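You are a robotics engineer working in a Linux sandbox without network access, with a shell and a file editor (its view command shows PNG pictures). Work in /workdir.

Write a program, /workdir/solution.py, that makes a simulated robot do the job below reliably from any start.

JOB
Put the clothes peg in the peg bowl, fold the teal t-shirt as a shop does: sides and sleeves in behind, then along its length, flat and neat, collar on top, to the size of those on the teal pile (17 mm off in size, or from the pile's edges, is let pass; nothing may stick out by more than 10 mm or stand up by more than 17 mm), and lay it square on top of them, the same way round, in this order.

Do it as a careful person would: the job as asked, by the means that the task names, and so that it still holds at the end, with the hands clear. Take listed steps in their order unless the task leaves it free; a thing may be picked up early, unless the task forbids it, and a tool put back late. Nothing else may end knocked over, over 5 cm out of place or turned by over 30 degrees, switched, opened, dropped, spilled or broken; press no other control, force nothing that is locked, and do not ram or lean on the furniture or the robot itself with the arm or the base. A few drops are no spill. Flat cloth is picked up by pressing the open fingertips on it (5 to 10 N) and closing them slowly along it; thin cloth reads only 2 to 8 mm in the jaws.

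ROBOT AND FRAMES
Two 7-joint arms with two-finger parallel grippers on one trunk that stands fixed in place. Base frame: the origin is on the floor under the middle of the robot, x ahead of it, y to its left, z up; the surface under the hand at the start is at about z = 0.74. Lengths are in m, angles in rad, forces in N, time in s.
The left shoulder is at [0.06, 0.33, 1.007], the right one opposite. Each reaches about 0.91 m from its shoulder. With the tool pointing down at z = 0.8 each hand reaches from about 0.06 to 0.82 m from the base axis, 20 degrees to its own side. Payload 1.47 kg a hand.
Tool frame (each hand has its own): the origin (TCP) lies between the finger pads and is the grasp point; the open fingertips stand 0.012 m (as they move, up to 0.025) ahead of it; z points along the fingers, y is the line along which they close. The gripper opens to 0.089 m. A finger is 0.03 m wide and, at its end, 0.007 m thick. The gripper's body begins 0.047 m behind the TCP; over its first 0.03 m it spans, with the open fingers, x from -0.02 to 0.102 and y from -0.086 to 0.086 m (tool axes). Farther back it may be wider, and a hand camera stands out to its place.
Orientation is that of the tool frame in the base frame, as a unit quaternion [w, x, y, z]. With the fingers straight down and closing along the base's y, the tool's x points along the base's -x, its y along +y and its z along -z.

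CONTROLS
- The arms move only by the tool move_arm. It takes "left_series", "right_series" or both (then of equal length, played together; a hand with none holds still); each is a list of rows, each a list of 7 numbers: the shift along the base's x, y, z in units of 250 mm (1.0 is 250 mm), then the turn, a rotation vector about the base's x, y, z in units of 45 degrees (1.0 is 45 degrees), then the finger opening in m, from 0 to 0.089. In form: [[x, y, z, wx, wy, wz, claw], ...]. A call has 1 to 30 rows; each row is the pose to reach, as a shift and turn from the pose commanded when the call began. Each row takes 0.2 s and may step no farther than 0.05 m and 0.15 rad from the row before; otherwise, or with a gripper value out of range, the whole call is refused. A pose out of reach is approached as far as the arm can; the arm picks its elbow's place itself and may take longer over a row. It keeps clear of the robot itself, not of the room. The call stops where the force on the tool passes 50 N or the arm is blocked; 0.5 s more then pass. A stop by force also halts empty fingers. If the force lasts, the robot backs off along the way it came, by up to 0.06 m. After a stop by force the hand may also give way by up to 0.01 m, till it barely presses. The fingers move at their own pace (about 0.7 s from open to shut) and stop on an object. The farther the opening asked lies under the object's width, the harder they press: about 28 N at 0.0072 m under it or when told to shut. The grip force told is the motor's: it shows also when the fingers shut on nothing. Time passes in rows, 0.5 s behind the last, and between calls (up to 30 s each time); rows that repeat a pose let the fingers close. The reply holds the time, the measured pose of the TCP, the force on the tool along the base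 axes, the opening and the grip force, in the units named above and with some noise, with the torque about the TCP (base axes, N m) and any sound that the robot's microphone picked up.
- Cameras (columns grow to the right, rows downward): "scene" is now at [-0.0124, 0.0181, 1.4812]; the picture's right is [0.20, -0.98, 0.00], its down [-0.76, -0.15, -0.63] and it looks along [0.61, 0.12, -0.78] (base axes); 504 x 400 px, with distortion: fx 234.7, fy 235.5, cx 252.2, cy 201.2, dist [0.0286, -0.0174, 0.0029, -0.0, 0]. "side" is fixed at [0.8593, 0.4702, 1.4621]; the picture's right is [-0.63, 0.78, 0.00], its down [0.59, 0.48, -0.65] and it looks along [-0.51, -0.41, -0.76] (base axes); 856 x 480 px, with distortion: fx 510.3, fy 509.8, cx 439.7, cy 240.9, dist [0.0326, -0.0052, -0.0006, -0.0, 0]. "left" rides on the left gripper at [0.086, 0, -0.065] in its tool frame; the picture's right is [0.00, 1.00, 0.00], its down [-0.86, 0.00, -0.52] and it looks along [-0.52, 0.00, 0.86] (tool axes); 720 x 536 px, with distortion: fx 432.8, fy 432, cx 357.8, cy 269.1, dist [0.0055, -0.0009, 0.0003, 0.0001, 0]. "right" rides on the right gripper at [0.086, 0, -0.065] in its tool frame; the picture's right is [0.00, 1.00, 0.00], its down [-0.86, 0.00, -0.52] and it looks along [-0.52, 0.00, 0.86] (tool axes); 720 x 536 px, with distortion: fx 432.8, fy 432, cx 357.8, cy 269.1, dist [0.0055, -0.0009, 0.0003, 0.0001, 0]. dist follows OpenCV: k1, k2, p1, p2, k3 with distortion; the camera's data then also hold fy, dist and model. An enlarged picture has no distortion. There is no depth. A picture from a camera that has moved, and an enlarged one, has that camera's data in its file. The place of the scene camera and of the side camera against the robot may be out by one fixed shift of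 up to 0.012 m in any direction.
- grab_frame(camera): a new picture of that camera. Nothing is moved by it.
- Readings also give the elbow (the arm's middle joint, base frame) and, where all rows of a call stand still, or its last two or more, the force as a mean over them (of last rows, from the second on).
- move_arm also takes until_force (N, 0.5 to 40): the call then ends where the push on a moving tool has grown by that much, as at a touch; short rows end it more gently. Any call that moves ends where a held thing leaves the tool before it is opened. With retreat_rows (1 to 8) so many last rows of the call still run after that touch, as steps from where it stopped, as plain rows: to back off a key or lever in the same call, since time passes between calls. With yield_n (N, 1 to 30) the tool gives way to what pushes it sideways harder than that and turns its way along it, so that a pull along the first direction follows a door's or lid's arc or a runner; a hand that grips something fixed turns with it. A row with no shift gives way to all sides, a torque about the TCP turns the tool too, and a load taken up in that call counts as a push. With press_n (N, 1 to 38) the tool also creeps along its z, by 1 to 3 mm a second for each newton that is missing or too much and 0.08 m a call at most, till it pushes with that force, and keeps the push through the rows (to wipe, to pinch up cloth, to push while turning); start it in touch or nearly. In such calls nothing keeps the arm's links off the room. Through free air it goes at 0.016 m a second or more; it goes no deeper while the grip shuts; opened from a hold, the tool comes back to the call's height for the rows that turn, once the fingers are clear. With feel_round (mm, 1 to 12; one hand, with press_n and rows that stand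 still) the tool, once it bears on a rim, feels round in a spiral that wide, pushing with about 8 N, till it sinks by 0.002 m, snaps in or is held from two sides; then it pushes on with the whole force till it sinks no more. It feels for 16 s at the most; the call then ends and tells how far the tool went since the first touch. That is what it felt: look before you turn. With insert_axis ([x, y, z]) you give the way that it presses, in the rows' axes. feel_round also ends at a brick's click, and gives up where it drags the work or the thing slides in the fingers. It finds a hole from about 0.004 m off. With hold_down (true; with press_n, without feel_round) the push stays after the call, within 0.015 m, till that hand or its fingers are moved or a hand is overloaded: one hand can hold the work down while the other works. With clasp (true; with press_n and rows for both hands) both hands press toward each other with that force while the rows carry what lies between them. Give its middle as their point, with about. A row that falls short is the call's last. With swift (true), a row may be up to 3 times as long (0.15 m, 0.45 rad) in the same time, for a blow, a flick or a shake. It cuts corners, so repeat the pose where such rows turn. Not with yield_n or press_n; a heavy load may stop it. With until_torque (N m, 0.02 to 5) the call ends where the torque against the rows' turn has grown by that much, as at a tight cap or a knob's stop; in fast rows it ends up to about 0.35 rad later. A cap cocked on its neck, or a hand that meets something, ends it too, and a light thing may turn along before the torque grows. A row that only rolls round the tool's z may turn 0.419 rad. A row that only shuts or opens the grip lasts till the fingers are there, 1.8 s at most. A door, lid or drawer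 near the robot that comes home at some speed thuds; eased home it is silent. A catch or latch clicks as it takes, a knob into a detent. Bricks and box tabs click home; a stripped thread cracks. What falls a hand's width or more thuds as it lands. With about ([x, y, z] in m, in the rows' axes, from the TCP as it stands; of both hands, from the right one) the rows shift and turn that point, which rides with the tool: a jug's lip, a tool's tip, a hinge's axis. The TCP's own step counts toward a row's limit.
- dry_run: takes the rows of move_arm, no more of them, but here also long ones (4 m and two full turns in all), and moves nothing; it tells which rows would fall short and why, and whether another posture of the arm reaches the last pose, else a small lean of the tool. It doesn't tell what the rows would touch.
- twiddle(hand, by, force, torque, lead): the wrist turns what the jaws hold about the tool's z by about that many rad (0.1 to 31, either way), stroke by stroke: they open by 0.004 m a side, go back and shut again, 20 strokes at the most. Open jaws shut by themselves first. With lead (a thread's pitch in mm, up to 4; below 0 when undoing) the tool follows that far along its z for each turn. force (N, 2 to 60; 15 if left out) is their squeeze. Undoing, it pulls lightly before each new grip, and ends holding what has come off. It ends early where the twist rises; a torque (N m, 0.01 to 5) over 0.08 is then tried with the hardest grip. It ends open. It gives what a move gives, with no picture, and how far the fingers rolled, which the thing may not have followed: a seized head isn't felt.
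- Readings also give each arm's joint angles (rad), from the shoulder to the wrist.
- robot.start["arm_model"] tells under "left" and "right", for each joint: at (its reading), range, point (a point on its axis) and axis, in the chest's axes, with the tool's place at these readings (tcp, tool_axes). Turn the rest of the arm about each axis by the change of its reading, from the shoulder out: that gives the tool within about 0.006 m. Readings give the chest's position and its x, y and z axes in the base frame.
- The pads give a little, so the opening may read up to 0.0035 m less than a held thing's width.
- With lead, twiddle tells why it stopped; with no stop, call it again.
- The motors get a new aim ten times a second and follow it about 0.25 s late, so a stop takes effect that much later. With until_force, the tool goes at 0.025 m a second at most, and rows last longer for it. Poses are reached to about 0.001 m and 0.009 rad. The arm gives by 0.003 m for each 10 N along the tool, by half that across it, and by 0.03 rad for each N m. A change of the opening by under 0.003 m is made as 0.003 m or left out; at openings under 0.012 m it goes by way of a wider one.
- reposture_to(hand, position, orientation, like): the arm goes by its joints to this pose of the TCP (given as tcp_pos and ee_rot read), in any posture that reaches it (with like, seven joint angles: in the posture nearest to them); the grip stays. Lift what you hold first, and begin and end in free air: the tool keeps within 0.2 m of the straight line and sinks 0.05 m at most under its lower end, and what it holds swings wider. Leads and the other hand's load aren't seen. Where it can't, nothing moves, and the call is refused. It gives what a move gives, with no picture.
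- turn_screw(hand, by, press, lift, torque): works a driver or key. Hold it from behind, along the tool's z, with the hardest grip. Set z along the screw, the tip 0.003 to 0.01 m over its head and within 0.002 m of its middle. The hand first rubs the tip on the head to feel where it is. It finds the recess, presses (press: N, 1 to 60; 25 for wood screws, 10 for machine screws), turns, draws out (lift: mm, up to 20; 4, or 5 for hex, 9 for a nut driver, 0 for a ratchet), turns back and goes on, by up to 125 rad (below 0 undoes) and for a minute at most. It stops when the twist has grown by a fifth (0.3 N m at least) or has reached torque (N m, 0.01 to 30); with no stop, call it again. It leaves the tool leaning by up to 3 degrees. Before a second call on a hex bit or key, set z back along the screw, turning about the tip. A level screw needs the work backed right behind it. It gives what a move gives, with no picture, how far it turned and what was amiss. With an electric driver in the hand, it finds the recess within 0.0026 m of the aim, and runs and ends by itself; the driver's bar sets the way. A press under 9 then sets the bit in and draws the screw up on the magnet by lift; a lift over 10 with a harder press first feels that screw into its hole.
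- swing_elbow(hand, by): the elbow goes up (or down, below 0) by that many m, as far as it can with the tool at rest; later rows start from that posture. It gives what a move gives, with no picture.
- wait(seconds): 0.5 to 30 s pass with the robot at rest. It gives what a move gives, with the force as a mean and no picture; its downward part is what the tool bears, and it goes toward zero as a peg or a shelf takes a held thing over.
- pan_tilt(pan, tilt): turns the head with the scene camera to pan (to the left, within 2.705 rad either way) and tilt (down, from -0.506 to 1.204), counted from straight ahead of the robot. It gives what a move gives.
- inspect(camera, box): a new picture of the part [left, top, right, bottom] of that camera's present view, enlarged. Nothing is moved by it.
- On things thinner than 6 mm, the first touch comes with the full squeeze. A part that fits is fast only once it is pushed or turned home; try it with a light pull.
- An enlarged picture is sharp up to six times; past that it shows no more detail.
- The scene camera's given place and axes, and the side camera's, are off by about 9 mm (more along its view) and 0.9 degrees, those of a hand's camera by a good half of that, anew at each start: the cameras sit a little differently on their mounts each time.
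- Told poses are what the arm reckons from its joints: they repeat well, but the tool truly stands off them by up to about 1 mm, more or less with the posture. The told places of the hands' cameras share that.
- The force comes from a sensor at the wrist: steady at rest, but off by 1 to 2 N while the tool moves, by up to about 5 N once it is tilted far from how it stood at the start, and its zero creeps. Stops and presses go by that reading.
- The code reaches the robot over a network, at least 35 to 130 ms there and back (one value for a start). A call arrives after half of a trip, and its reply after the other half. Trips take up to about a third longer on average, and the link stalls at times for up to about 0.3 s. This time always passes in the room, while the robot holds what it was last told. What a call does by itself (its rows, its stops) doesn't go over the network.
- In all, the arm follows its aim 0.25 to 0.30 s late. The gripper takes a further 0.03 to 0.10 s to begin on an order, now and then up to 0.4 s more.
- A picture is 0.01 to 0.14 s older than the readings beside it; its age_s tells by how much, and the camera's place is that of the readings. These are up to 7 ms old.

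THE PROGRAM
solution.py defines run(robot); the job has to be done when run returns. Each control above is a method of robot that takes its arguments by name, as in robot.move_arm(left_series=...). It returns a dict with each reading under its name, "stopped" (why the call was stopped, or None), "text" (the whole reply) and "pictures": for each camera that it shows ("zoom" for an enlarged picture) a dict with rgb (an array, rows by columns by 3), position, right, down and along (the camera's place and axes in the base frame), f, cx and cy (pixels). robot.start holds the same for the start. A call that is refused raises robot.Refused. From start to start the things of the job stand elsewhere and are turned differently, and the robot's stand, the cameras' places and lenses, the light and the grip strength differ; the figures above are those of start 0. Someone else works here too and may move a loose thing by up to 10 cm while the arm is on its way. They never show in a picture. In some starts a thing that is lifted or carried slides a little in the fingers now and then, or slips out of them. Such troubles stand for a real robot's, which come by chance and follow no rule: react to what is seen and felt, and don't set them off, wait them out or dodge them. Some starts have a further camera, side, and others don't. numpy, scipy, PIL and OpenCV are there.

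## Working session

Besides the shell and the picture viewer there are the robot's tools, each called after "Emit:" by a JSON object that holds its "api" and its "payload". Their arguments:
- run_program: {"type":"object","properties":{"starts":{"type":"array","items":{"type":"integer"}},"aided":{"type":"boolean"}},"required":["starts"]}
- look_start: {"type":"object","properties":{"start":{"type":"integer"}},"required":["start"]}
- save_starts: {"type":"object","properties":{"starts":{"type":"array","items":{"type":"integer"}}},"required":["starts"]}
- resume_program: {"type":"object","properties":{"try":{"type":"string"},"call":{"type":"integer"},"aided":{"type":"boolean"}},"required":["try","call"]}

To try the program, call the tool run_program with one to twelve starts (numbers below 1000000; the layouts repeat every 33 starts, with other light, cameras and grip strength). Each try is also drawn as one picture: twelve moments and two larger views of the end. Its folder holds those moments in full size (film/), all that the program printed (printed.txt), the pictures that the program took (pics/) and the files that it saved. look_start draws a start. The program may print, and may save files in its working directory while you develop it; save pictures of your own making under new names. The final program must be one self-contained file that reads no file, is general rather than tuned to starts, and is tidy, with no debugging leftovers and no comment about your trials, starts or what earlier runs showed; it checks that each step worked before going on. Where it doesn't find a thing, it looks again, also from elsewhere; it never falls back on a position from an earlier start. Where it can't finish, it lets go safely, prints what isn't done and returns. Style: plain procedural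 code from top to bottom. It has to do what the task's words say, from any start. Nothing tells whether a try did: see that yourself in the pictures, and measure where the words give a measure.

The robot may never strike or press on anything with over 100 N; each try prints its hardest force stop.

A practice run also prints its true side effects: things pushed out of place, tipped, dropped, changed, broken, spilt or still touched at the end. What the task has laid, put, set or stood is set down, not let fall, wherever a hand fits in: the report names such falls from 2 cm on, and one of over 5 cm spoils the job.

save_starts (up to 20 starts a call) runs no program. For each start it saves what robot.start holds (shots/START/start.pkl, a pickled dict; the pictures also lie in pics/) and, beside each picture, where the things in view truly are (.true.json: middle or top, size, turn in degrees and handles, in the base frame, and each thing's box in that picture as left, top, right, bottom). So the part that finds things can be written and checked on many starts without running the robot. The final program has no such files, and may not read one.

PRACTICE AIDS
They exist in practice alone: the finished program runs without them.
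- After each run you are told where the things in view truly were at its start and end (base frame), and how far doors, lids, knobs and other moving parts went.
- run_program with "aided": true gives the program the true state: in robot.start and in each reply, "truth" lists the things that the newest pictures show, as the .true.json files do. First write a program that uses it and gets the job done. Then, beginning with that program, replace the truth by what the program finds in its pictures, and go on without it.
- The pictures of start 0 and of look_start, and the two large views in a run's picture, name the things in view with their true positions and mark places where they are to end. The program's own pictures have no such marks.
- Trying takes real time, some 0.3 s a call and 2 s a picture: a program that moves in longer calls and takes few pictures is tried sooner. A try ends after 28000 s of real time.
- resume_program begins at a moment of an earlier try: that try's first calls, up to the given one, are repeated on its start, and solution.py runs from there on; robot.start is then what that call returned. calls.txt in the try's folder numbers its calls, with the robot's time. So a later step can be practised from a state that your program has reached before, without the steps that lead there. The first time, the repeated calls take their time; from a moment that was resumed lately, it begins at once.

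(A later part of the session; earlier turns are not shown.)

```bash
cd /workdir; cat dev/e5.py; cat dev/e3.py; cat top.py; cat last.sh; cat mont.py; cat show.py; python3 show.py
```

```text
def run(robot):
    init(robot); t=shirt(); V=START//33
    f,ang=heap_frame()
    g=f((0.494,0.388)); c=np.array(t['centre'][:2])
    yaw=np.degrees(np.arctan2(*(g-c)[::-1])); yaw=(yaw+90)%180-90
    if V%2: yaw=yaw+90 if yaw<0 else yaw-90
    repost('left',[0.45,0.35,1.05],down(0)); repost('right',[0.35,-0.3,1.05],down(0))
    go(right=([0.45,-0.25,1.0],down(90,115),0.06))
    pinch2({'left':(g,yaw,0,0.04)})
    go(left=[([g[0],g[1],0.95],),([0.45,0.15,1.33],down(-30,40))]); say('lift'); snap('right'); t=shirt()
    hem=np.array(t['own_corners'][:2]); k=int(np.argmin(hem[:,2])); c=hem[k]
    go(right=(c+[0,-0.09,0.0],down(90,90),0.06)); snap('right'); t=shirt(); c=np.array(t['own_corners'][k])
    go(right=(c+[0,-0.005,0.008],None),step=0.03); snap('right')
    go(right=(None,None,0)); say('shut'); snap('right'); t=shirt()
    go(left=([0.6,0.28,1.12],down(-40,45)),right=([0.6,-0.10,1.12],down(40,45))); say('up'); snap('scene'); t=shirt()
    f0=force('left')[1]-force('right')[1]
    for i in range(6):
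        go(left=(pos('left')+[0,0.015,0],)); say('str')
        if force('left')[1]-force('right')[1]<f0-2.5: break
    snap('scene'); t=shirt()
    yl=pos('left')[1]-0.01; yr=-0.10
    go(left=[([x,yl,z],) for x,z in ((0.6,1.04),(0.5,0.88),(0.40,0.79),(0.34,0.775))],right=[([x,yr,z],) for x,z in ((0.6,1.04),(0.5,0.88),(0.40,0.79),(0.34,0.775))],step=0.04); say('laid')
    go(left=(None,None,0.04),right=(None,None,0.04))
    go(left=[(pos('left')+[-0.02,0.03,0.1],),([0.55,0.1,1.2],down(0,31),0.089)],right=[(pos('right')+[-0.02,-0.03,0.1],),([0.4,-0.3,1.0],down(0,0))]); snap('left'); shirt()
def run(robot):
    init(robot); say('start')
    C=[0.54,0.07]
    view('left',C)
    fold('left',(0.622,0.292),-65,(0.622,0.035),turn=-50); view('left',C); snap('side')
    fold('left',(0.365,0.22),-90,(0.365,0.107)); view('left',C); snap('side')
"""top.py out x0 x1 y0 y1 z px cols files... : top-down rectified views with a 5 cm grid (up = +x, left = +y)"""
import sys,json; sys.path.insert(0,'/workdir/dev')
from lib0 import *
from mont import mont
def load(f):
    p=json.load(open(f[:-4]+'.json'))
    p={k:(np.array(v) if isinstance(v,list) else v) for k,v in p.items()}
    p['rgb']=cv2.imread(f)[...,::-1].copy(); return p
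def top(p,x0,x1,y0,y1,z,res,grid=True,gain=1.0):
    X,Y=np.meshgrid(np.arange(x1,x0,-res),np.arange(y1,y0,-res),indexing='ij')
    uv=project(p,np.stack([X,Y,np.full_like(X,z)],-1)).astype(np.float32)
    im=cv2.remap(p['rgb'][...,::-1].copy(),uv[...,0],uv[...,1],cv2.INTER_CUBIC)
    im=(255*(im/255.)**(1/gain)).astype(np.uint8)
    if grid:
        for x in np.arange(np.ceil(x0/.05)*.05,x1,.05):
            cv2.putText(im,f'{x:.2f}',(0,int((x1-x)/res)+4),0,0.38,(0,0,160),1)
            for y in np.arange(np.ceil(y0/.05)*.05,y1,.05):
                cv2.drawMarker(im,(int((y1-y)/res),int((x1-x)/res)),(0,0,255),0,5,1)
        for y in np.arange(np.ceil(y0/.05)*.05,y1,.05):
            cv2.putText(im,f'{y:.2f}'.replace('0.','.'),(int((y1-y)/res)-10,im.shape[0]-4),0,0.38,(0,0,160),1)
    return im
if __name__=='__main__':
    x0,x1,y0,y1,z=map(float,sys.argv[2:7]); px=int(sys.argv[7]); fs=sys.argv[9:]
    ims=[top(load(f),x0,x1,y0,y1,z,(y1-y0)/px,gain=1.3) for f in fs]
    mont(ims,int(sys.argv[8]),ims[0].shape[1],sys.argv[1],[f.split('/')[-1][:-4] for f in fs])
#!/bin/bash
# last.sh N cols width [run]
d=${4:-$(ls -d /workdir/runs/* | tail -1)}
python3 /workdir/mont.py $2 $3 /workdir/v/a.png $(ls $d/pics/*.png | tail -$1)
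import cv2,numpy as np,sys
def mont(files,cols,w,out,labels=None):
    ims=[]
    for i,f in enumerate(files):
        im=cv2.imread(f) if isinstance(f,str) else f
        im=cv2.resize(im,(w,int(im.shape[0]*w/im.shape[1])),interpolation=cv2.INTER_AREA if w<im.shape[1] else cv2.INTER_CUBIC)
        cv2.putText(im,str(labels[i] if labels else i),(3,16),0,0.55,(0,255,255),2)
        ims.append(im)
    h=max(i.shape[0] for i in ims)
    ims=[np.pad(i,((0,h-i.shape[0]),(0,0),(0,0))) for i in ims]
    while len(ims)%cols: ims.append(np.zeros_like(ims[0]))
    cv2.imwrite(out,np.vstack([np.hstack(ims[i:i+cols]) for i in range(0,len(ims),cols)]))
if __name__=='__main__':
    mont(sys.argv[4:],int(sys.argv[1]),int(sys.argv[2]),sys.argv[3],[f.split('/')[-1][:-4] for f in sys.argv[4:]])
import pickle,json,glob,sys,numpy as np
for s in sorted(int(x.split('/')[1]) for x in glob.glob('shots/*')):
    d=pickle.load(open(f'shots/{s}/start.pkl','rb'))
    th={}
    for f in glob.glob(f'shots/{s}/pics/*.true.json'):
        for t in json.load(open(f))['things']:
            th[(t['name'],tuple(t.get('centre',[])))]=t
    print(s,list(d['pictures']),d['left_tcp_pos'],d['right_tcp_pos'],d['chest position'])
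    for k,t in sorted(th.items()):
        print('    ',{a:b for a,b in t.items() if a not in('box','corners','tilt')})
0 ['scene', 'right', 'left', 'side'] [0.4686, 0.3588, 1.0698] [0.4519, -0.1004, 1.0457] [-0.0, -0.0001, 1.007]
     {'name': 'clothes peg', 'centre': [0.443, 0.144, 0.746], 'size': [0.074, 0.017, 0.012], 'yaw': 89.0, 'foot_top_z': [0.74, 0.752]}
     {'name': 'folded teal t-shirt', 'centre': [0.713, -0.104, 0.771], 'size': [0.189, 0.229, 0.021], 'yaw': -70.0, 'foot_top_z': [0.761, 0.782]}
     {'name': 'folded teal t-shirt', 'centre': [0.721, -0.095, 0.75], 'size': [0.189, 0.229, 0.021], 'yaw': -72.0, 'foot_top_z': [0.738, 0.762]}
     {'name': 'peg bowl', 'centre': [0.478, -0.068, 0.763], 'size': [0.124, 0.121, 0.046], 'yaw': 86.0, 'foot_top_z': [0.74, 0.786]}
     {'name': 'teal t-shirt', 'centre': [0.709, 0.25, 0.766], 'top_z': 0.813, 'own_corners': [[0.725, 0.241, 0.741], [0.7, 0.303, 0.741], [0.684, 0.342, 0.745], [0.763, 0.167, 0.741]], 'lies_open': 0.24, 'neck': [0.726, 0.364, 0.741]}
1 ['scene', 'right', 'left', 'side'] [0.3885, -0.0502, 1.0827] [0.3562, -0.3976, 1.0946] [-0.0001, -0.0001, 1.0071]
     {'name': 'clothes peg', 'centre': [0.424, -0.166, 0.746], 'size': [0.074, 0.017, 0.012], 'yaw': -18.0, 'foot_top_z': [0.74, 0.752]}
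     {'name': 'peg bowl', 'centre': [0.454, -0.592, 0.763], 'size': [0.124, 0.121, 0.046], 'yaw': -89.0, 'foot_top_z': [0.74, 0.786]}
     {'name': 'teal t-shirt', 'centre': [0.648, -0.133, 0.766], 'top_z': 0.813, 'own_corners': [[0.666, -0.137, 0.741], [0.626, -0.084, 0.741], [0.6, -0.051, 0.745], [0.722, -0.198, 0.741]], 'lies_open': 0.24, 'neck': [0.634, -0.019, 0.741]}
2 ['scene', 'right', 'left', 'side'] [0.4428, 0.4634, 1.0635] [0.3856, 0.068, 1.0592] [0.0001, -0.0, 1.007]
     {'name': 'clothes peg', 'centre': [0.372, 0.355, 0.746], 'size': [0.074, 0.017, 0.012], 'yaw': 178.0, 'foot_top_z': [0.74, 0.752]}
     {'name': 'folded teal t-shirt', 'centre': [0.568, 0.284, 0.771], 'size': [0.189, 0.229, 0.021], 'yaw': -78.0, 'foot_top_z': [0.761, 0.782]}
     {'name': 'folded teal t-shirt', 'centre': [0.579, 0.296, 0.75], 'size': [0.189, 0.229, 0.021], 'yaw': -81.0, 'foot_top_z': [0.738, 0.762]}
     {'name': 'peg bowl', 'centre': [0.356, 0.196, 0.763], 'size': [0.124, 0.121, 0.046], 'yaw': -95.0, 'foot_top_z': [0.74, 0.786]}
     {'name': 'teal t-shirt', 'centre': [0.51, 0.526, 0.766], 'top_z': 0.813, 'own_corners': [[0.528, 0.522, 0.741], [0.486, 0.574, 0.741], [0.459, 0.606, 0.745], [0.586, 0.464, 0.741]], 'lies_open': 0.24, 'neck': [0.492, 0.64, 0.741]}
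3 ['scene', 'right', 'left', 'side'] [0.4394, 0.3989, 1.0105] [0.4871, -0.0462, 1.0363] [0.0, 0.0001, 1.007]
     {'name': 'clothes peg', 'centre': [0.325, 0.102, 0.746], 'size': [0.074, 0.017, 0.012], 'yaw': 24.0, 'foot_top_z': [0.74, 0.752]}
     {'name': 'folded teal t-shirt', 'centre': [0.565, 0.041, 0.771], 'size': [0.189, 0.229, 0.021], 'yaw': -74.0, 'foot_top_z': [0.761, 0.782]}
     {'name': 'folded teal t-shirt', 'centre': [0.574, 0.053, 0.75], 'size': [0.189, 0.229, 0.021], 'yaw': -77.0, 'foot_top_z': [0.738, 0.762]}
     {'name': 'peg bowl', 'centre': [0.348, -0.108, 0.763], 'size': [0.124, 0.121, 0.046], 'yaw': -179.0, 'foot_top_z': [0.74, 0.786]}
     {'name': 'teal t-shirt', 'centre': [0.579, 0.292, 0.766], 'top_z': 0.813, 'own_corners': [[0.598, 0.294, 0.741], [0.544, 0.332, 0.741], [0.509, 0.356, 0.745], [0.669, 0.252, 0.741]], 'lies_open': 0.24, 'neck': [0.532, 0.397, 0.741]}
4 ['scene', 'right', 'left', 'side'] [0.3712, 0.2765, 1.0786] [0.3885, -0.0491, 1.0977] [0.0001, 0.0001, 1.0068]
     {'name': 'clothes peg', 'centre': [0.471, 0.173, 0.746], 'size': [0.074, 0.017, 0.012], 'yaw': -159.0, 'foot_top_z': [0.74, 0.752]}
     {'name': 'folded teal t-shirt', 'centre': [0.628, -0.036, 0.771], 'size': [0.189, 0.229, 0.021], 'yaw': -83.0, 'foot_top_z': [0.761, 0.782]}
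     {'name': 'folded teal t-shirt', 'centre': [0.64, -0.027, 0.75], 'size': [0.189, 0.229, 0.021], 'yaw': -86.0, 'foot_top_z': [0.738, 0.762]}
     {'name': 'peg bowl', 'centre': [0.399, -0.182, 0.763], 'size': [0.124, 0.121, 0.046], 'yaw': -86.0, 'foot_top_z': [0.74, 0.786]}
     {'name': 'teal t-shirt', 'centre': [0.593, 0.288, 0.766], 'top_z': 0.813, 'own_corners': [[0.611, 0.282, 0.741], [0.574, 0.338, 0.741], [0.551, 0.373, 0.745], [0.662, 0.217, 0.741]], 'lies_open': 0.24, 'neck': [0.587, 0.402, 0.741]}
5 ['scene', 'right', 'left', 'side'] [0.4774, 0.3953, 1.0559] [0.387, -0.0621, 1.0948] [-0.0, -0.0001, 1.0068]
     {'name': 'clothes peg', 'centre': [0.521, 0.153, 0.746], 'size': [0.074, 0.017, 0.012], 'yaw': 12.0, 'foot_top_z': [0.74, 0.752]}
     {'name': 'peg bowl', 'centre': [0.429, -0.04, 0.763], 'size': [0.124, 0.121, 0.046], 'yaw': -130.0, 'foot_top_z': [0.74, 0.786]}
     {'name': 'teal t-shirt', 'centre': [0.593, 0.381, 0.766], 'top_z': 0.813, 'own_corners': [[0.608, 0.37, 0.741], [0.59, 0.434, 0.741], [0.578, 0.475, 0.745], [0.639, 0.293, 0.741]], 'lies_open': 0.24, 'neck': [0.621, 0.492, 0.741]}
6 ['scene', 'right', 'left', 'side'] [0.4285, 0.1751, 1.0501] [0.3912, -0.2476, 1.1051] [0.0001, -0.0, 1.0072]
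     {'name': 'clothes peg', 'centre': [0.509, -0.151, 0.746], 'size': [0.074, 0.017, 0.012], 'yaw': -84.0, 'foot_top_z': [0.74, 0.752]}
     {'name': 'peg bowl', 'centre': [0.49, -0.287, 0.763], 'size': [0.124, 0.121, 0.046], 'yaw': 14.0, 'foot_top_z': [0.74, 0.786]}
     {'name': 'teal t-shirt', 'centre': [0.699, 0.12, 0.766], 'top_z': 0.813, 'own_corners': [[0.717, 0.112, 0.741], [0.685, 0.171, 0.741], [0.665, 0.208, 0.745], [0.762, 0.044, 0.741]], 'lies_open': 0.24, 'neck': [0.704, 0.235, 0.741]}
7 ['scene', 'right', 'left', 'side'] [0.4884, 0.4436, 1.0109] [0.4627, 0.0007, 1.0225] [0.0, 0.0001, 1.0072]
     {'name': 'clothes peg', 'centre': [0.388, 0.111, 0.746], 'size': [0.074, 0.017, 0.012], 'yaw': 165.0, 'foot_top_z': [0.74, 0.752]}
     {'name': 'folded teal t-shirt', 'centre': [0.705, 0.047, 0.771], 'size': [0.189, 0.229, 0.021], 'yaw': -116.0, 'foot_top_z': [0.761, 0.782]}
     {'name': 'folded teal t-shirt', 'centre': [0.713, 0.051, 0.75], 'size': [0.189, 0.229, 0.021], 'yaw': -118.0, 'foot_top_z': [0.738, 0.762]}
     {'name': 'peg bowl', 'centre': [0.377, -0.06, 0.763], 'size': [0.124, 0.121, 0.046], 'yaw': -128.0, 'foot_top_z': [0.74, 0.786]}
     {'name': 'teal t-shirt', 'centre': [0.618, 0.4, 0.766], 'top_z': 0.813, 'own_corners': [[0.636, 0.395, 0.741], [0.599, 0.45, 0.741], [0.575, 0.485, 0.745], [0.688, 0.33, 0.741]], 'lies_open': 0.24, 'neck': [0.612, 0.515, 0.741]}
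8 ['scene', 'right', 'left', 'side'] [0.4897, 0.4457, 1.0729] [0.4618, -0.0236, 1.0808] [0.0001, 0.0002, 1.0069]
     {'name': 'clothes peg', 'centre': [0.472, 0.344, 0.746], 'size': [0.074, 0.017, 0.012], 'yaw': 70.0, 'foot_top_z': [0.74, 0.752]}
     {'name': 'peg bowl', 'centre': [0.43, -0.084, 0.763], 'size': [0.124, 0.121, 0.046], 'yaw': -25.0, 'foot_top_z': [0.74, 0.786]}
     {'name': 'teal t-shirt', 'centre': [0.674, 0.333, 0.766], 'top_z': 0.813, 'own_corners': [[0.692, 0.327, 0.741], [0.655, 0.382, 0.741], [0.631, 0.417, 0.745], [0.744, 0.263, 0.741]], 'lies_open': 0.24, 'neck': [0.667, 0.447, 0.741]}
9 ['scene', 'right', 'left', 'side'] [0.4253, 0.3937, 1.0174] [0.4621, 0.025, 1.0643] [0.0, 0.0, 1.0067]
     {'name': 'clothes peg', 'centre': [0.412, 0.228, 0.746], 'size': [0.074, 0.017, 0.012], 'yaw': 85.0, 'foot_top_z': [0.74, 0.752]}
     {'name': 'folded teal t-shirt', 'centre': [0.671, 0.067, 0.771], 'size': [0.189, 0.229, 0.021], 'yaw': -77.0, 'foot_top_z': [0.761, 0.782]}
     {'name': 'folded teal t-shirt', 'centre': [0.681, 0.08, 0.75], 'size': [0.189, 0.229, 0.021], 'yaw': -79.0, 'foot_top_z': [0.738, 0.762]}
     {'name': 'peg bowl', 'centre': [0.382, -0.043, 0.763], 'size': [0.124, 0.121, 0.046], 'yaw': 11.0, 'foot_top_z': [0.74, 0.786]}
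     {'name': 'teal t-shirt', 'centre': [0.612, 0.377, 0.766], 'top_z': 0.813, 'own_corners': [[0.631, 0.373, 0.741], [0.589, 0.425, 0.741], [0.562, 0.458, 0.745], [0.688, 0.314, 0.741]], 'lies_open': 0.24, 'neck': [0.596, 0.491, 0.741]}
10 ['scene', 'right', 'left', 'side'] [0.3984, 0.2345, 1.0577] [0.3748, -0.1141, 1.0655] [-0.0001, 0.0001, 1.007]
     {'name': 'clothes peg', 'centre': [0.441, 0.096, 0.746], 'size': [0.074, 0.017, 0.012], 'yaw': 53.0, 'foot_top_z': [0.74, 0.752]}
     {'name': 'folded teal t-shirt', 'centre': [0.662, -0.105, 0.771], 'size': [0.189, 0.229, 0.021], 'yaw': -72.0, 'foot_top_z': [0.761, 0.782]}
     {'name': 'folded teal t-shirt', 'centre': [0.671, -0.095, 0.75], 'size': [0.189, 0.229, 0.021], 'yaw': -74.0, 'foot_top_z': [0.738, 0.762]}
     {'name': 'peg bowl', 'centre': [0.409, -0.155, 0.763], 'size': [0.124, 0.121, 0.046], 'yaw': -12.0, 'foot_top_z': [0.74, 0.786]}
     {'name': 'teal t-shirt', 'centre': [0.669, 0.21, 0.766], 'top_z': 0.813, 'own_corners': [[0.684, 0.198, 0.741], [0.671, 0.263, 0.741], [0.662, 0.304, 0.745], [0.708, 0.119, 0.741]], 'lies_open': 0.24, 'neck': [0.707, 0.318, 0.741]}
11 ['scene', 'right', 'left', 'side'] [0.3765, 0.2694, 1.0855] [0.3741, -0.1148, 1.096] [-0.0, 0.0, 1.007]
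     {'name': 'clothes peg', 'centre': [0.269, 0.038, 0.746], 'size': [0.074, 0.017, 0.012], 'yaw': 121.0, 'foot_top_z': [0.74, 0.752]}
     {'name': 'folded teal t-shirt', 'centre': [0.626, -0.078, 0.771], 'size': [0.189, 0.229, 0.021], 'yaw': -108.0, 'foot_top_z': [0.761, 0.782]}
     {'name': 'folded teal t-shirt', 'centre': [0.635, -0.076, 0.75], 'size': [0.189, 0.229, 0.021], 'yaw': -111.0, 'foot_top_z': [0.738, 0.762]}
     {'name': 'peg bowl', 'centre': [0.28, -0.187, 0.763], 'size': [0.124, 0.121, 0.046], 'yaw': 32.0, 'foot_top_z': [0.74, 0.786]}
     {'name': 'teal t-shirt', 'centre': [0.513, 0.265, 0.766], 'top_z': 0.813, 'own_corners': [[0.53, 0.256, 0.741], [0.504, 0.318, 0.741], [0.487, 0.356, 0.745], [0.569, 0.183, 0.741]], 'lies_open': 0.24, 'neck': [0.528, 0.379, 0.741]}
12 ['scene', 'right', 'left', 'side'] [0.4147, 0.4885, 1.028] [0.3906, 0.03, 1.0775] [-0.0001, -0.0001, 1.0068]
     {'name': 'clothes peg', 'centre': [0.554, 0.239, 0.746], 'size': [0.074, 0.017, 0.012], 'yaw': 94.0, 'foot_top_z': [0.74, 0.752]}
     {'name': 'peg bowl', 'centre': [0.49, -0.061, 0.763], 'size': [0.124, 0.121, 0.046], 'yaw': -7.0, 'foot_top_z': [0.74, 0.786]}
     {'name': 'teal t-shirt', 'centre': [0.691, 0.379, 0.766], 'top_z': 0.813, 'own_corners': [[0.707, 0.369, 0.741], [0.687, 0.432, 0.741], [0.673, 0.472, 0.745], [0.739, 0.293, 0.741]], 'lies_open': 0.24, 'neck': [0.716, 0.491, 0.741]}
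< truncated lines 152-187 >
...me': 'folded teal t-shirt', 'centre': [0.598, -0.017, 0.771], 'size': [0.189, 0.229, 0.021], 'yaw': -67.0, 'foot_top_z': [0.761, 0.782]}
     {'name': 'folded teal t-shirt', 'centre': [0.606, -0.01, 0.75], 'size': [0.189, 0.229, 0.021], 'yaw': -69.0, 'foot_top_z': [0.738, 0.762]}
     {'name': 'peg bowl', 'centre': [0.329, 0.042, 0.763], 'size': [0.124, 0.121, 0.046], 'yaw': -45.0, 'foot_top_z': [0.74, 0.786]}
     {'name': 'teal t-shirt', 'centre': [0.59, 0.333, 0.766], 'top_z': 0.813, 'own_corners': [[0.605, 0.321, 0.741], [0.593, 0.387, 0.741], [0.584, 0.428, 0.745], [0.627, 0.242, 0.741]], 'lies_open': 0.24, 'neck': [0.629, 0.441, 0.741]}
20 ['scene', 'right', 'left', 'side'] [0.4371, 0.3349, 1.0219] [0.3909, -0.0251, 1.0548] [0.0001, 0.0001, 1.007]
     {'name': 'clothes peg', 'centre': [0.509, 0.198, 0.746], 'size': [0.074, 0.017, 0.012], 'yaw': -177.0, 'foot_top_z': [0.74, 0.752]}
     {'name': 'peg bowl', 'centre': [0.498, -0.03, 0.763], 'size': [0.124, 0.121, 0.046], 'yaw': 81.0, 'foot_top_z': [0.74, 0.786]}
     {'name': 'teal t-shirt', 'centre': [0.657, 0.331, 0.766], 'top_z': 0.813, 'own_corners': [[0.673, 0.321, 0.741], [0.65, 0.384, 0.741], [0.635, 0.424, 0.745], [0.709, 0.247, 0.741]], 'lies_open': 0.24, 'neck': [0.678, 0.444, 0.741]}
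21 ['scene', 'right', 'left', 'side'] [0.4032, 0.5014, 1.0762] [0.3881, 0.0495, 1.0972] [0.0001, -0.0, 1.0071]
     {'name': 'clothes peg', 'centre': [0.386, 0.272, 0.746], 'size': [0.074, 0.017, 0.012], 'yaw': 99.0, 'foot_top_z': [0.74, 0.752]}
     {'name': 'folded teal t-shirt', 'centre': [0.636, 0.018, 0.771], 'size': [0.189, 0.229, 0.021], 'yaw': -80.0, 'foot_top_z': [0.761, 0.782]}
     {'name': 'folded teal t-shirt', 'centre': [0.647, 0.03, 0.75], 'size': [0.189, 0.229, 0.021], 'yaw': -82.0, 'foot_top_z': [0.738, 0.762]}
     {'name': 'peg bowl', 'centre': [0.339, -0.041, 0.763], 'size': [0.124, 0.121, 0.046], 'yaw': -90.0, 'foot_top_z': [0.74, 0.786]}
     {'name': 'teal t-shirt', 'centre': [0.593, 0.382, 0.766], 'top_z': 0.813, 'own_corners': [[0.612, 0.381, 0.741], [0.562, 0.425, 0.741], [0.53, 0.453, 0.745], [0.678, 0.332, 0.741]], 'lies_open': 0.24, 'neck': [0.557, 0.491, 0.741]}
22 ['scene', 'right', 'left', 'side'] [0.3499, 0.4034, 1.1004] [0.4545, 0.0875, 1.0515] [0.0001, 0.0001, 1.007]
     {'name': 'clothes peg', 'centre': [0.334, 0.274, 0.746], 'size': [0.074, 0.017, 0.012], 'yaw': -164.0, 'foot_top_z': [0.74, 0.752]}
     {'name': 'folded teal t-shirt', 'centre': [0.559, 0.137, 0.771], 'size': [0.189, 0.229, 0.021], 'yaw': -122.0, 'foot_top_z': [0.761, 0.782]}
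     {'name': 'folded teal t-shirt', 'centre': [0.568, 0.139, 0.75], 'size': [0.189, 0.229, 0.021], 'yaw': -124.0, 'foot_top_z': [0.738, 0.762]}
     {'name': 'peg bowl', 'centre': [0.263, 0.034, 0.763], 'size': [0.124, 0.121, 0.046], 'yaw': 146.0, 'foot_top_z': [0.74, 0.786]}
     {'name': 'teal t-shirt', 'centre': [0.424, 0.444, 0.766], 'top_z': 0.813, 'own_corners': [[0.438, 0.432, 0.741], [0.425, 0.498, 0.741], [0.416, 0.539, 0.745], [0.462, 0.354, 0.741]], 'lies_open': 0.24, 'neck': [0.461, 0.553, 0.741]}
23 ['scene', 'right', 'left', 'side'] [0.3318, 0.4942, 1.0431] [0.459, 0.0574, 1.0282] [-0.0001, 0.0002, 1.0071]
     {'name': 'clothes peg', 'centre': [0.333, 0.377, 0.746], 'size': [0.074, 0.017, 0.012], 'yaw': -102.0, 'foot_top_z': [0.74, 0.752]}
     {'name': 'folded teal t-shirt', 'centre': [0.574, 0.405, 0.771], 'size': [0.189, 0.229, 0.021], 'yaw': -104.0, 'foot_top_z': [0.761, 0.782]}
     {'name': 'folded teal t-shirt', 'centre': [0.583, 0.405, 0.75], 'size': [0.189, 0.229, 0.021], 'yaw': -106.0, 'foot_top_z': [0.738, 0.762]}
     {'name': 'peg bowl', 'centre': [0.304, 0.243, 0.763], 'size': [0.124, 0.121, 0.046], 'yaw': 107.0, 'foot_top_z': [0.74, 0.786]}
     {'name': 'teal t-shirt', 'centre': [0.484, 0.686, 0.766], 'top_z': 0.813, 'own_corners': [[0.502, 0.687, 0.741], [0.449, 0.727, 0.741], [0.415, 0.752, 0.745], [0.573, 0.644, 0.741]], 'lies_open': 0.24, 'neck': [0.439, 0.792, 0.741]}
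24 ['scene', 'right', 'left', 'side'] [0.3805, 0.2634, 1.0575] [0.3898, -0.0381, 1.0934] [0.0, 0.0001, 1.0069]
     {'name': 'clothes peg', 'centre': [0.383, 0.081, 0.746], 'size': [0.074, 0.017, 0.012], 'yaw': 53.0, 'foot_top_z': [0.74, 0.752]}
     {'name': 'folded teal t-shirt', 'centre': [0.667, -0.142, 0.771], 'size': [0.189, 0.229, 0.021], 'yaw': -86.0, 'foot_top_z': [0.761, 0.782]}
     {'name': 'peg bowl', 'centre': [0.407, -0.129, 0.763], 'size': [0.124, 0.121, 0.046], 'yaw': -93.0, 'foot_top_z': [0.74, 0.786]}
     {'name': 'teal t-shirt', 'centre': [0.622, 0.206, 0.766], 'top_z': 0.813, 'own_corners': [[0.637, 0.195, 0.741], [0.619, 0.259, 0.741], [0.606, 0.3, 0.745], [0.668, 0.118, 0.741]], 'lies_open': 0.24, 'neck': [0.65, 0.317, 0.741]}
25 ['scene', 'right', 'left', 'side'] [0.387, 0.064, 1.0679] [0.3498, -0.3038, 1.1058] [0.0001, 0.0002, 1.007]
     {'name': 'clothes peg', 'centre': [0.476, -0.195, 0.746], 'size': [0.074, 0.017, 0.012], 'yaw': -96.0, 'foot_top_z': [0.74, 0.752]}
     {'name': 'peg bowl', 'centre': [0.387, -0.428, 0.763], 'size': [0.124, 0.121, 0.046], 'yaw': 103.0, 'foot_top_z': [0.74, 0.786]}
     {'name': 'teal t-shirt', 'centre': [0.549, 0.022, 0.766], 'top_z': 0.813, 'own_corners': [[0.564, 0.011, 0.741], [0.546, 0.075, 0.741], [0.534, 0.116, 0.745], [0.594, -0.066, 0.741]], 'lies_open': 0.24, 'neck': [0.577, 0.133, 0.741]}
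26 ['scene', 'right', 'left', 'side'] [0.4195, 0.3195, 1.0202] [0.4906, -0.0914, 1.0645] [0.0, -0.0, 1.007]
     {'name': 'clothes peg', 'centre': [0.348, 0.078, 0.746], 'size': [0.074, 0.017, 0.012], 'yaw': 95.0, 'foot_top_z': [0.74, 0.752]}
     {'name': 'folded teal t-shirt', 'centre': [0.622, -0.114, 0.771], 'size': [0.189, 0.229, 0.021], 'yaw': -114.0, 'foot_top_z': [0.761, 0.782]}
     {'name': 'folded teal t-shirt', 'centre': [0.631, -0.109, 0.75], 'size': [0.189, 0.229, 0.021], 'yaw': -117.0, 'foot_top_z': [0.738, 0.762]}
     {'name': 'peg bowl', 'centre': [0.351, -0.08, 0.763], 'size': [0.124, 0.121, 0.046], 'yaw': 98.0, 'foot_top_z': [0.74, 0.786]}
     {'name': 'teal t-shirt', 'centre': [0.588, 0.238, 0.766], 'top_z': 0.813, 'own_corners': [[0.603, 0.226, 0.741], [0.588, 0.291, 0.741], [0.578, 0.332, 0.745], [0.628, 0.147, 0.741]], 'lies_open': 0.24, 'neck': [0.623, 0.347, 0.741]}
27 ['scene', 'right', 'left', 'side'] [0.3976, 0.2371, 1.0767] [0.3817, -0.0878, 1.1035] [-0.0001, -0.0001, 1.0069]
     {'name': 'clothes peg', 'centre': [0.488, 0.003, 0.746], 'size': [0.074, 0.017, 0.012], 'yaw': 151.0, 'foot_top_z': [0.74, 0.752]}
     {'name': 'peg bowl', 'centre': [0.435, -0.151, 0.763], 'size': [0.124, 0.121, 0.046], 'yaw': 24.0, 'foot_top_z': [0.74, 0.786]}
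     {'name': 'teal t-shirt', 'centre': [0.663, 0.202, 0.766], 'top_z': 0.813, 'own_corners': [[0.681, 0.196, 0.741], [0.645, 0.253, 0.741], [0.622, 0.288, 0.745], [0.731, 0.13, 0.741]], 'lies_open': 0.24, 'neck': [0.659, 0.317, 0.741]}
28 ['scene', 'right', 'left', 'side'] [0.4052, 0.2236, 1.093] [0.3666, -0.1386, 1.0861] [0.0001, 0.0, 1.0071]
     {'name': 'clothes peg', 'centre': [0.386, 0.109, 0.746], 'size': [0.074, 0.017, 0.012], 'yaw': -20.0, 'foot_top_z': [0.74, 0.752]}
     {'name': 'folded teal t-shirt', 'centre': [0.653, -0.139, 0.771], 'size': [0.189, 0.229, 0.021], 'yaw': -111.0, 'foot_top_z': [0.761, 0.782]}
     {'name': 'folded teal t-shirt', 'centre': [0.662, -0.135, 0.75], 'size': [0.189, 0.229, 0.021], 'yaw': -113.0, 'foot_top_z': [0.738, 0.762]}
     {'name': 'peg bowl', 'centre': [0.382, -0.151, 0.763], 'size': [0.124, 0.121, 0.046], 'yaw': 151.0, 'foot_top_z': [0.74, 0.786]}
     {'name': 'teal t-shirt', 'centre': [0.626, 0.157, 0.766], 'top_z': 0.813, 'own_corners': [[0.642, 0.147, 0.741], [0.62, 0.21, 0.741], [0.605, 0.25, 0.745], [0.676, 0.072, 0.741]], 'lies_open': 0.24, 'neck': [0.648, 0.27, 0.741]}
29 ['scene', 'right', 'left', 'side'] [0.4327, 0.1643, 1.0481] [0.5415, -0.2627, 1.0057] [-0.0002, -0.0003, 1.007]
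     {'name': 'clothes peg', 'centre': [0.382, -0.087, 0.746], 'size': [0.074, 0.017, 0.012], 'yaw': -93.0, 'foot_top_z': [0.74, 0.752]}
     {'name': 'folded teal t-shirt', 'centre': [0.62, -0.206, 0.771], 'size': [0.189, 0.229, 0.021], 'yaw': -56.0, 'foot_top_z': [0.761, 0.782]}
     {'name': 'folded teal t-shirt', 'centre': [0.624, -0.201, 0.75], 'size': [0.189, 0.229, 0.021], 'yaw': -59.0, 'foot_top_z': [0.738, 0.762]}
     {'name': 'peg bowl', 'centre': [0.341, -0.202, 0.763], 'size': [0.124, 0.121, 0.046], 'yaw': -89.0, 'foot_top_z': [0.74, 0.786]}
     {'name': 'teal t-shirt', 'centre': [0.484, 0.192, 0.766], 'top_z': 0.813, 'own_corners': [[0.501, 0.183, 0.741], [0.477, 0.245, 0.741], [0.461, 0.284, 0.745], [0.538, 0.109, 0.741]], 'lies_open': 0.24, 'neck': [0.503, 0.306, 0.741]}
30 ['scene', 'right', 'left', 'side'] [0.3991, 0.2349, 1.0979] [0.4312, -0.1684, 1.0318] [-0.0001, 0.0001, 1.007]
     {'name': 'clothes peg', 'centre': [0.483, 0.026, 0.746], 'size': [0.074, 0.017, 0.012], 'yaw': 135.0, 'foot_top_z': [0.74, 0.752]}
     {'name': 'folded teal t-shirt', 'centre': [0.727, -0.11, 0.771], 'size': [0.189, 0.229, 0.021], 'yaw': -101.0, 'foot_top_z': [0.761, 0.782]}
     {'name': 'folded teal t-shirt', 'centre': [0.736, -0.112, 0.75], 'size': [0.189, 0.229, 0.021], 'yaw': -104.0, 'foot_top_z': [0.738, 0.762]}
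     {'name': 'peg bowl', 'centre': [0.453, -0.255, 0.763], 'size': [0.124, 0.121, 0.046], 'yaw': 93.0, 'foot_top_z': [0.74, 0.786]}
     {'name': 'teal t-shirt', 'centre': [0.577, 0.173, 0.766], 'top_z': 0.813, 'own_corners': [[0.59, 0.159, 0.741], [0.583, 0.226, 0.741], [0.578, 0.268, 0.745], [0.607, 0.079, 0.741]], 'lies_open': 0.24, 'neck': [0.624, 0.278, 0.741]}
31 ['scene', 'right', 'left', 'side'] [0.5442, 0.3335, 1.0007] [0.3705, -0.1269, 1.0851] [0.0, -0.0002, 1.0069]
     {'name': 'clothes peg', 'centre': [0.382, -0.022, 0.746], 'size': [0.074, 0.017, 0.012], 'yaw': -44.0, 'foot_top_z': [0.74, 0.752]}
     {'name': 'peg bowl', 'centre': [0.4, -0.208, 0.763], 'size': [0.124, 0.121, 0.046], 'yaw': -85.0, 'foot_top_z': [0.74, 0.786]}
     {'name': 'teal t-shirt', 'centre': [0.587, 0.171, 0.766], 'top_z': 0.813, 'own_corners': [[0.604, 0.162, 0.741], [0.575, 0.223, 0.741], [0.557, 0.261, 0.745], [0.645, 0.091, 0.741]], 'lies_open': 0.24, 'neck': [0.597, 0.285, 0.741]}
32 ['scene', 'right', 'left', 'side'] [0.3745, 0.2721, 1.0958] [0.3897, -0.0429, 1.05] [0.0003, -0.0002, 1.007]
     {'name': 'clothes peg', 'centre': [0.296, 0.089, 0.746], 'size': [0.074, 0.017, 0.012], 'yaw': -149.0, 'foot_top_z': [0.74, 0.752]}
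     {'name': 'folded teal t-shirt', 'centre': [0.609, -0.064, 0.771], 'size': [0.189, 0.229, 0.021], 'yaw': -59.0, 'foot_top_z': [0.761, 0.782]}
     {'name': 'folded teal t-shirt', 'centre': [0.615, -0.059, 0.75], 'size': [0.189, 0.229, 0.021], 'yaw': -61.0, 'foot_top_z': [0.738, 0.762]}
     {'name': 'peg bowl', 'centre': [0.3, -0.074, 0.763], 'size': [0.124, 0.121, 0.046], 'yaw': -7.0, 'foot_top_z': [0.74, 0.786]}
     {'name': 'teal t-shirt', 'centre': [0.522, 0.266, 0.766], 'top_z': 0.813, 'own_corners': [[0.539, 0.258, 0.741], [0.51, 0.318, 0.741], [0.49, 0.355, 0.745], [0.582, 0.188, 0.741]], 'lies_open': 0.24, 'neck': [0.53, 0.38, 0.741]}
33 ['scene', 'right', 'left', 'side'] [0.4043, 0.349, 1.0363] [0.4556, -0.082, 1.0186] [0.0001, 0.0, 1.0069]
     {'name': 'clothes peg', 'centre': [0.443, 0.144, 0.746], 'size': [0.074, 0.017, 0.012], 'yaw': 89.0, 'foot_top_z': [0.74, 0.752]}
     {'name': 'folded teal t-shirt', 'centre': [0.713, -0.103, 0.771], 'size': [0.189, 0.229, 0.021], 'yaw': -70.0, 'foot_top_z': [0.761, 0.782]}
     {'name': 'folded teal t-shirt', 'centre': [0.721, -0.094, 0.75], 'size': [0.189, 0.229, 0.021], 'yaw': -72.0, 'foot_top_z': [0.738, 0.762]}
     {'name': 'peg bowl', 'centre': [0.478, -0.068, 0.763], 'size': [0.124, 0.121, 0.046], 'yaw': 86.0, 'foot_top_z': [0.74, 0.786]}
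     {'name': 'teal t-shirt', 'centre': [0.709, 0.25, 0.766], 'top_z': 0.813, 'own_corners': [[0.725, 0.241, 0.741], [0.7, 0.303, 0.741], [0.684, 0.342, 0.745], [0.763, 0.168, 0.741]], 'lies_open': 0.24, 'neck': [0.726, 0.364, 0.741]}
34 ['scene', 'right', 'left', 'side'] [0.5003, -0.0359, 0.9748] [0.2086, -0.7024, 1.0893] [-0.0, 0.0, 1.0073]
     {'name': 'clothes peg', 'centre': [0.424, -0.166, 0.746], 'size': [0.074, 0.017, 0.012], 'yaw': -18.0, 'foot_top_z': [0.74, 0.752]}
     {'name': 'peg bowl', 'centre': [0.454, -0.592, 0.763], 'size': [0.124, 0.121, 0.046], 'yaw': -89.0, 'foot_top_z': [0.74, 0.786]}
     {'name': 'teal t-shirt', 'centre': [0.648, -0.133, 0.766], 'top_z': 0.813, 'own_corners': [[0.666, -0.138, 0.741], [0.626, -0.084, 0.741], [0.6, -0.051, 0.745], [0.722, -0.198, 0.741]], 'lies_open': 0.24, 'neck': [0.634, -0.019, 0.741]}
35 ['scene', 'right', 'left', 'side'] [0.3773, 0.5385, 1.105] [0.4566, 0.0728, 1.0251] [-0.0001, 0.0001, 1.0069]
     {'name': 'clothes peg', 'centre': [0.372, 0.355, 0.746], 'size': [0.074, 0.017, 0.012], 'yaw': 178.0, 'foot_top_z': [0.74, 0.752]}
     {'name': 'folded teal t-shirt', 'centre': [0.568, 0.284, 0.771], 'size': [0.189, 0.229, 0.021], 'yaw': -78.0, 'foot_top_z': [0.761, 0.782]}
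     {'name': 'folded teal t-shirt', 'centre': [0.579, 0.296, 0.75], 'size': [0.189, 0.229, 0.021], 'yaw': -81.0, 'foot_top_z': [0.738, 0.762]}
     {'name': 'peg bowl', 'centre': [0.355, 0.196, 0.763], 'size': [0.124, 0.121, 0.046], 'yaw': -95.0, 'foot_top_z': [0.74, 0.786]}
     {'name': 'teal t-shirt', 'centre': [0.509, 0.526, 0.766], 'top_z': 0.813, 'own_corners': [[0.528, 0.523, 0.741], [0.486, 0.574, 0.741], [0.458, 0.607, 0.745], [0.586, 0.464, 0.741]], 'lies_open': 0.24, 'neck': [0.491, 0.64, 0.741]}
66 ['scene', 'right', 'left', 'side'] [0.3483, 0.3045, 1.1004] [0.3837, -0.0789, 1.0897] [0.0, -0.0001, 1.007]
     {'name': 'clothes peg', 'centre': [0.443, 0.144, 0.746], 'size': [0.074, 0.017, 0.012], 'yaw': 89.0, 'foot_top_z': [0.74, 0.752]}
     {'name': 'peg bowl', 'centre': [0.478, -0.068, 0.763], 'size': [0.124, 0.121, 0.046], 'yaw': 86.0, 'foot_top_z': [0.74, 0.786]}
     {'name': 'teal t-shirt', 'centre': [0.709, 0.25, 0.766], 'top_z': 0.813, 'own_corners': [[0.725, 0.241, 0.741], [0.7, 0.303, 0.741], [0.684, 0.342, 0.745], [0.763, 0.167, 0.741]], 'lies_open': 0.24, 'neck': [0.726, 0.364, 0.741]}
67 ['scene', 'right', 'left', 'side'] [0.4635, 0.0069, 1.0514] [0.3783, -0.4812, 1.1048] [0.0001, 0.0003, 1.007]
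     {'name': 'clothes peg', 'centre': [0.424, -0.166, 0.746], 'size': [0.074, 0.017, 0.012], 'yaw': -18.0, 'foot_top_z': [0.74, 0.752]}
     {'name': 'peg bowl', 'centre': [0.454, -0.592, 0.763], 'size': [0.124, 0.121, 0.046], 'yaw': -89.0, 'foot_top_z': [0.74, 0.786]}
     {'name': 'teal t-shirt', 'centre': [0.648, -0.133, 0.766], 'top_z': 0.813, 'own_corners': [[0.666, -0.137, 0.741], [0.626, -0.084, 0.741], [0.6, -0.051, 0.745], [0.722, -0.198, 0.741]], 'lies_open': 0.24, 'neck': [0.634, -0.019, 0.741]}
```

View /workdir/start0/pics/000_side.png

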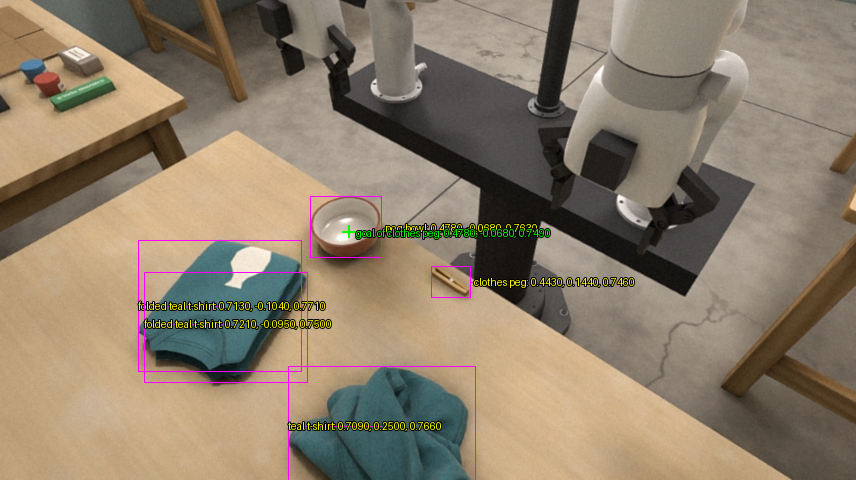

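```bash
cd /workdir; ls runs/014_start58/pics | grep png; ls runs/013_start58/pics | grep png; ls v; cat dev/lay.py | head -40; cat runs/014_start58/calls.txt | cut -c1-120 | tail -70
```

```text
064_left.png
066_left.png
075_left.png
076_side.png
084_left.png
085_side.png
040_left.png
047_left.png
048_right.png
050_scene.png
053_scene.png
056_scene.png
062_left.png
a.png
lay.png
m0.png
m1.png
import sys; sys.path.insert(0,'/workdir/dev'); sys.path.insert(0,'/workdir')
from lib0 import *
from mont import mont
import glob
ims=[]
for s in range(33):
    d=pickle.load(open(f'/workdir/shots/{s}/start.pkl','rb'))
    xs=np.arange(1.2,0,-0.005); ys=np.arange(1.5,-0.9,-0.005)
    X,Y=np.meshgrid(xs,ys,indexing='ij'); P=np.stack([X,Y,np.full_like(X,0.74)],-1)
    p=d['pictures']['scene']; uv=project(p,P).astype(np.float32)
    im=cv2.remap(p['rgb'][...,::-1].copy(),uv[...,0],uv[...,1],cv2.INTER_LINEAR)
    f=lambda x,y:(int((1.5-y)/0.005),int((1.2-x)/0.005))
    for y,c in((0.33,(0,0,255)),(-0.33,(255,0,0))):
        cv2.circle(im,f(0.06,y),int(0.72/0.005),c,1)
    cv2.line(im,f(0,0),f(1.2,0),(0,255,0),1)
    ims.append(im[:,30:-20])
mont(ims,4,430,'/workdir/v/lay.png')
1 3.5 s reposture_to
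2 6.7 s reposture_to
3 10.7 s move_arm
4 13.3 s move_arm
5 14.7 s move_arm
6 16.3 s move_arm
7 19.7 s move_arm
8 19.7 s grab_frame
9 21.6 s move_arm
10 21.6 s grab_frame
11 23.0 s move_arm
12 23.1 s grab_frame
13 24.5 s move_arm
14 24.6 s grab_frame
15 27.0 s move_arm
16 27.1 s grab_frame
17 28.0 s move_arm
18 28.8 s move_arm
19 29.6 s move_arm
20 30.4 s move_arm
21 31.2 s move_arm
22 32.2 s move_arm
23 32.3 s grab_frame
24 36.5 s move_arm
25 37.7 s move_arm
26 39.5 s move_arm
27 39.5 s grab_frame
28 40.9 s move_arm
29 44.8 s reposture_to
30 48.6 s reposture_to
31 48.7 s grab_frame
32 53.7 s move_arm
33 55.2 s move_arm
34 56.6 s move_arm
35 62.2 s move_arm
36 62.2 s grab_frame
37 62.3 s grab_frame
38 65.7 s move_arm
39 65.7 s grab_frame
40 66.5 s move_arm
41 67.3 s move_arm
42 67.4 s grab_frame
43 73.2 s move_arm
44 73.3 s grab_frame
45 74.5 s move_arm
46 75.6 s move_arm
47 77.4 s reposture_to
48 80.3 s reposture_to
49 80.4 s grab_frame
50 81.9 s move_arm
51 82.0 s grab_frame
52 85.4 s move_arm
53 87.4 s move_arm
54 91.4 s move_arm
55 95.0 s move_arm
56 96.7 s move_arm
57 96.8 s grab_frame
58 96.9 s grab_frame
59 99.9 s move_arm
60 101.9 s move_arm
61 104.9 s move_arm
62 106.9 s move_arm
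63 108.3 s move_arm
64 108.4 s grab_frame
65 108.5 s grab_frame
```

```bash
cd /workdir; python3 mont.py 3 560 v/a.png runs/013_start58/pics/040_left.png runs/013_start58/pics/050_scene.png runs/013_start58/pics/056_scene.png runs/013_start58/pics/062_left.png runs/014_start58/pics/075_left.png runs/014_start58/pics/084_left.png
```

```text
(no output)
```

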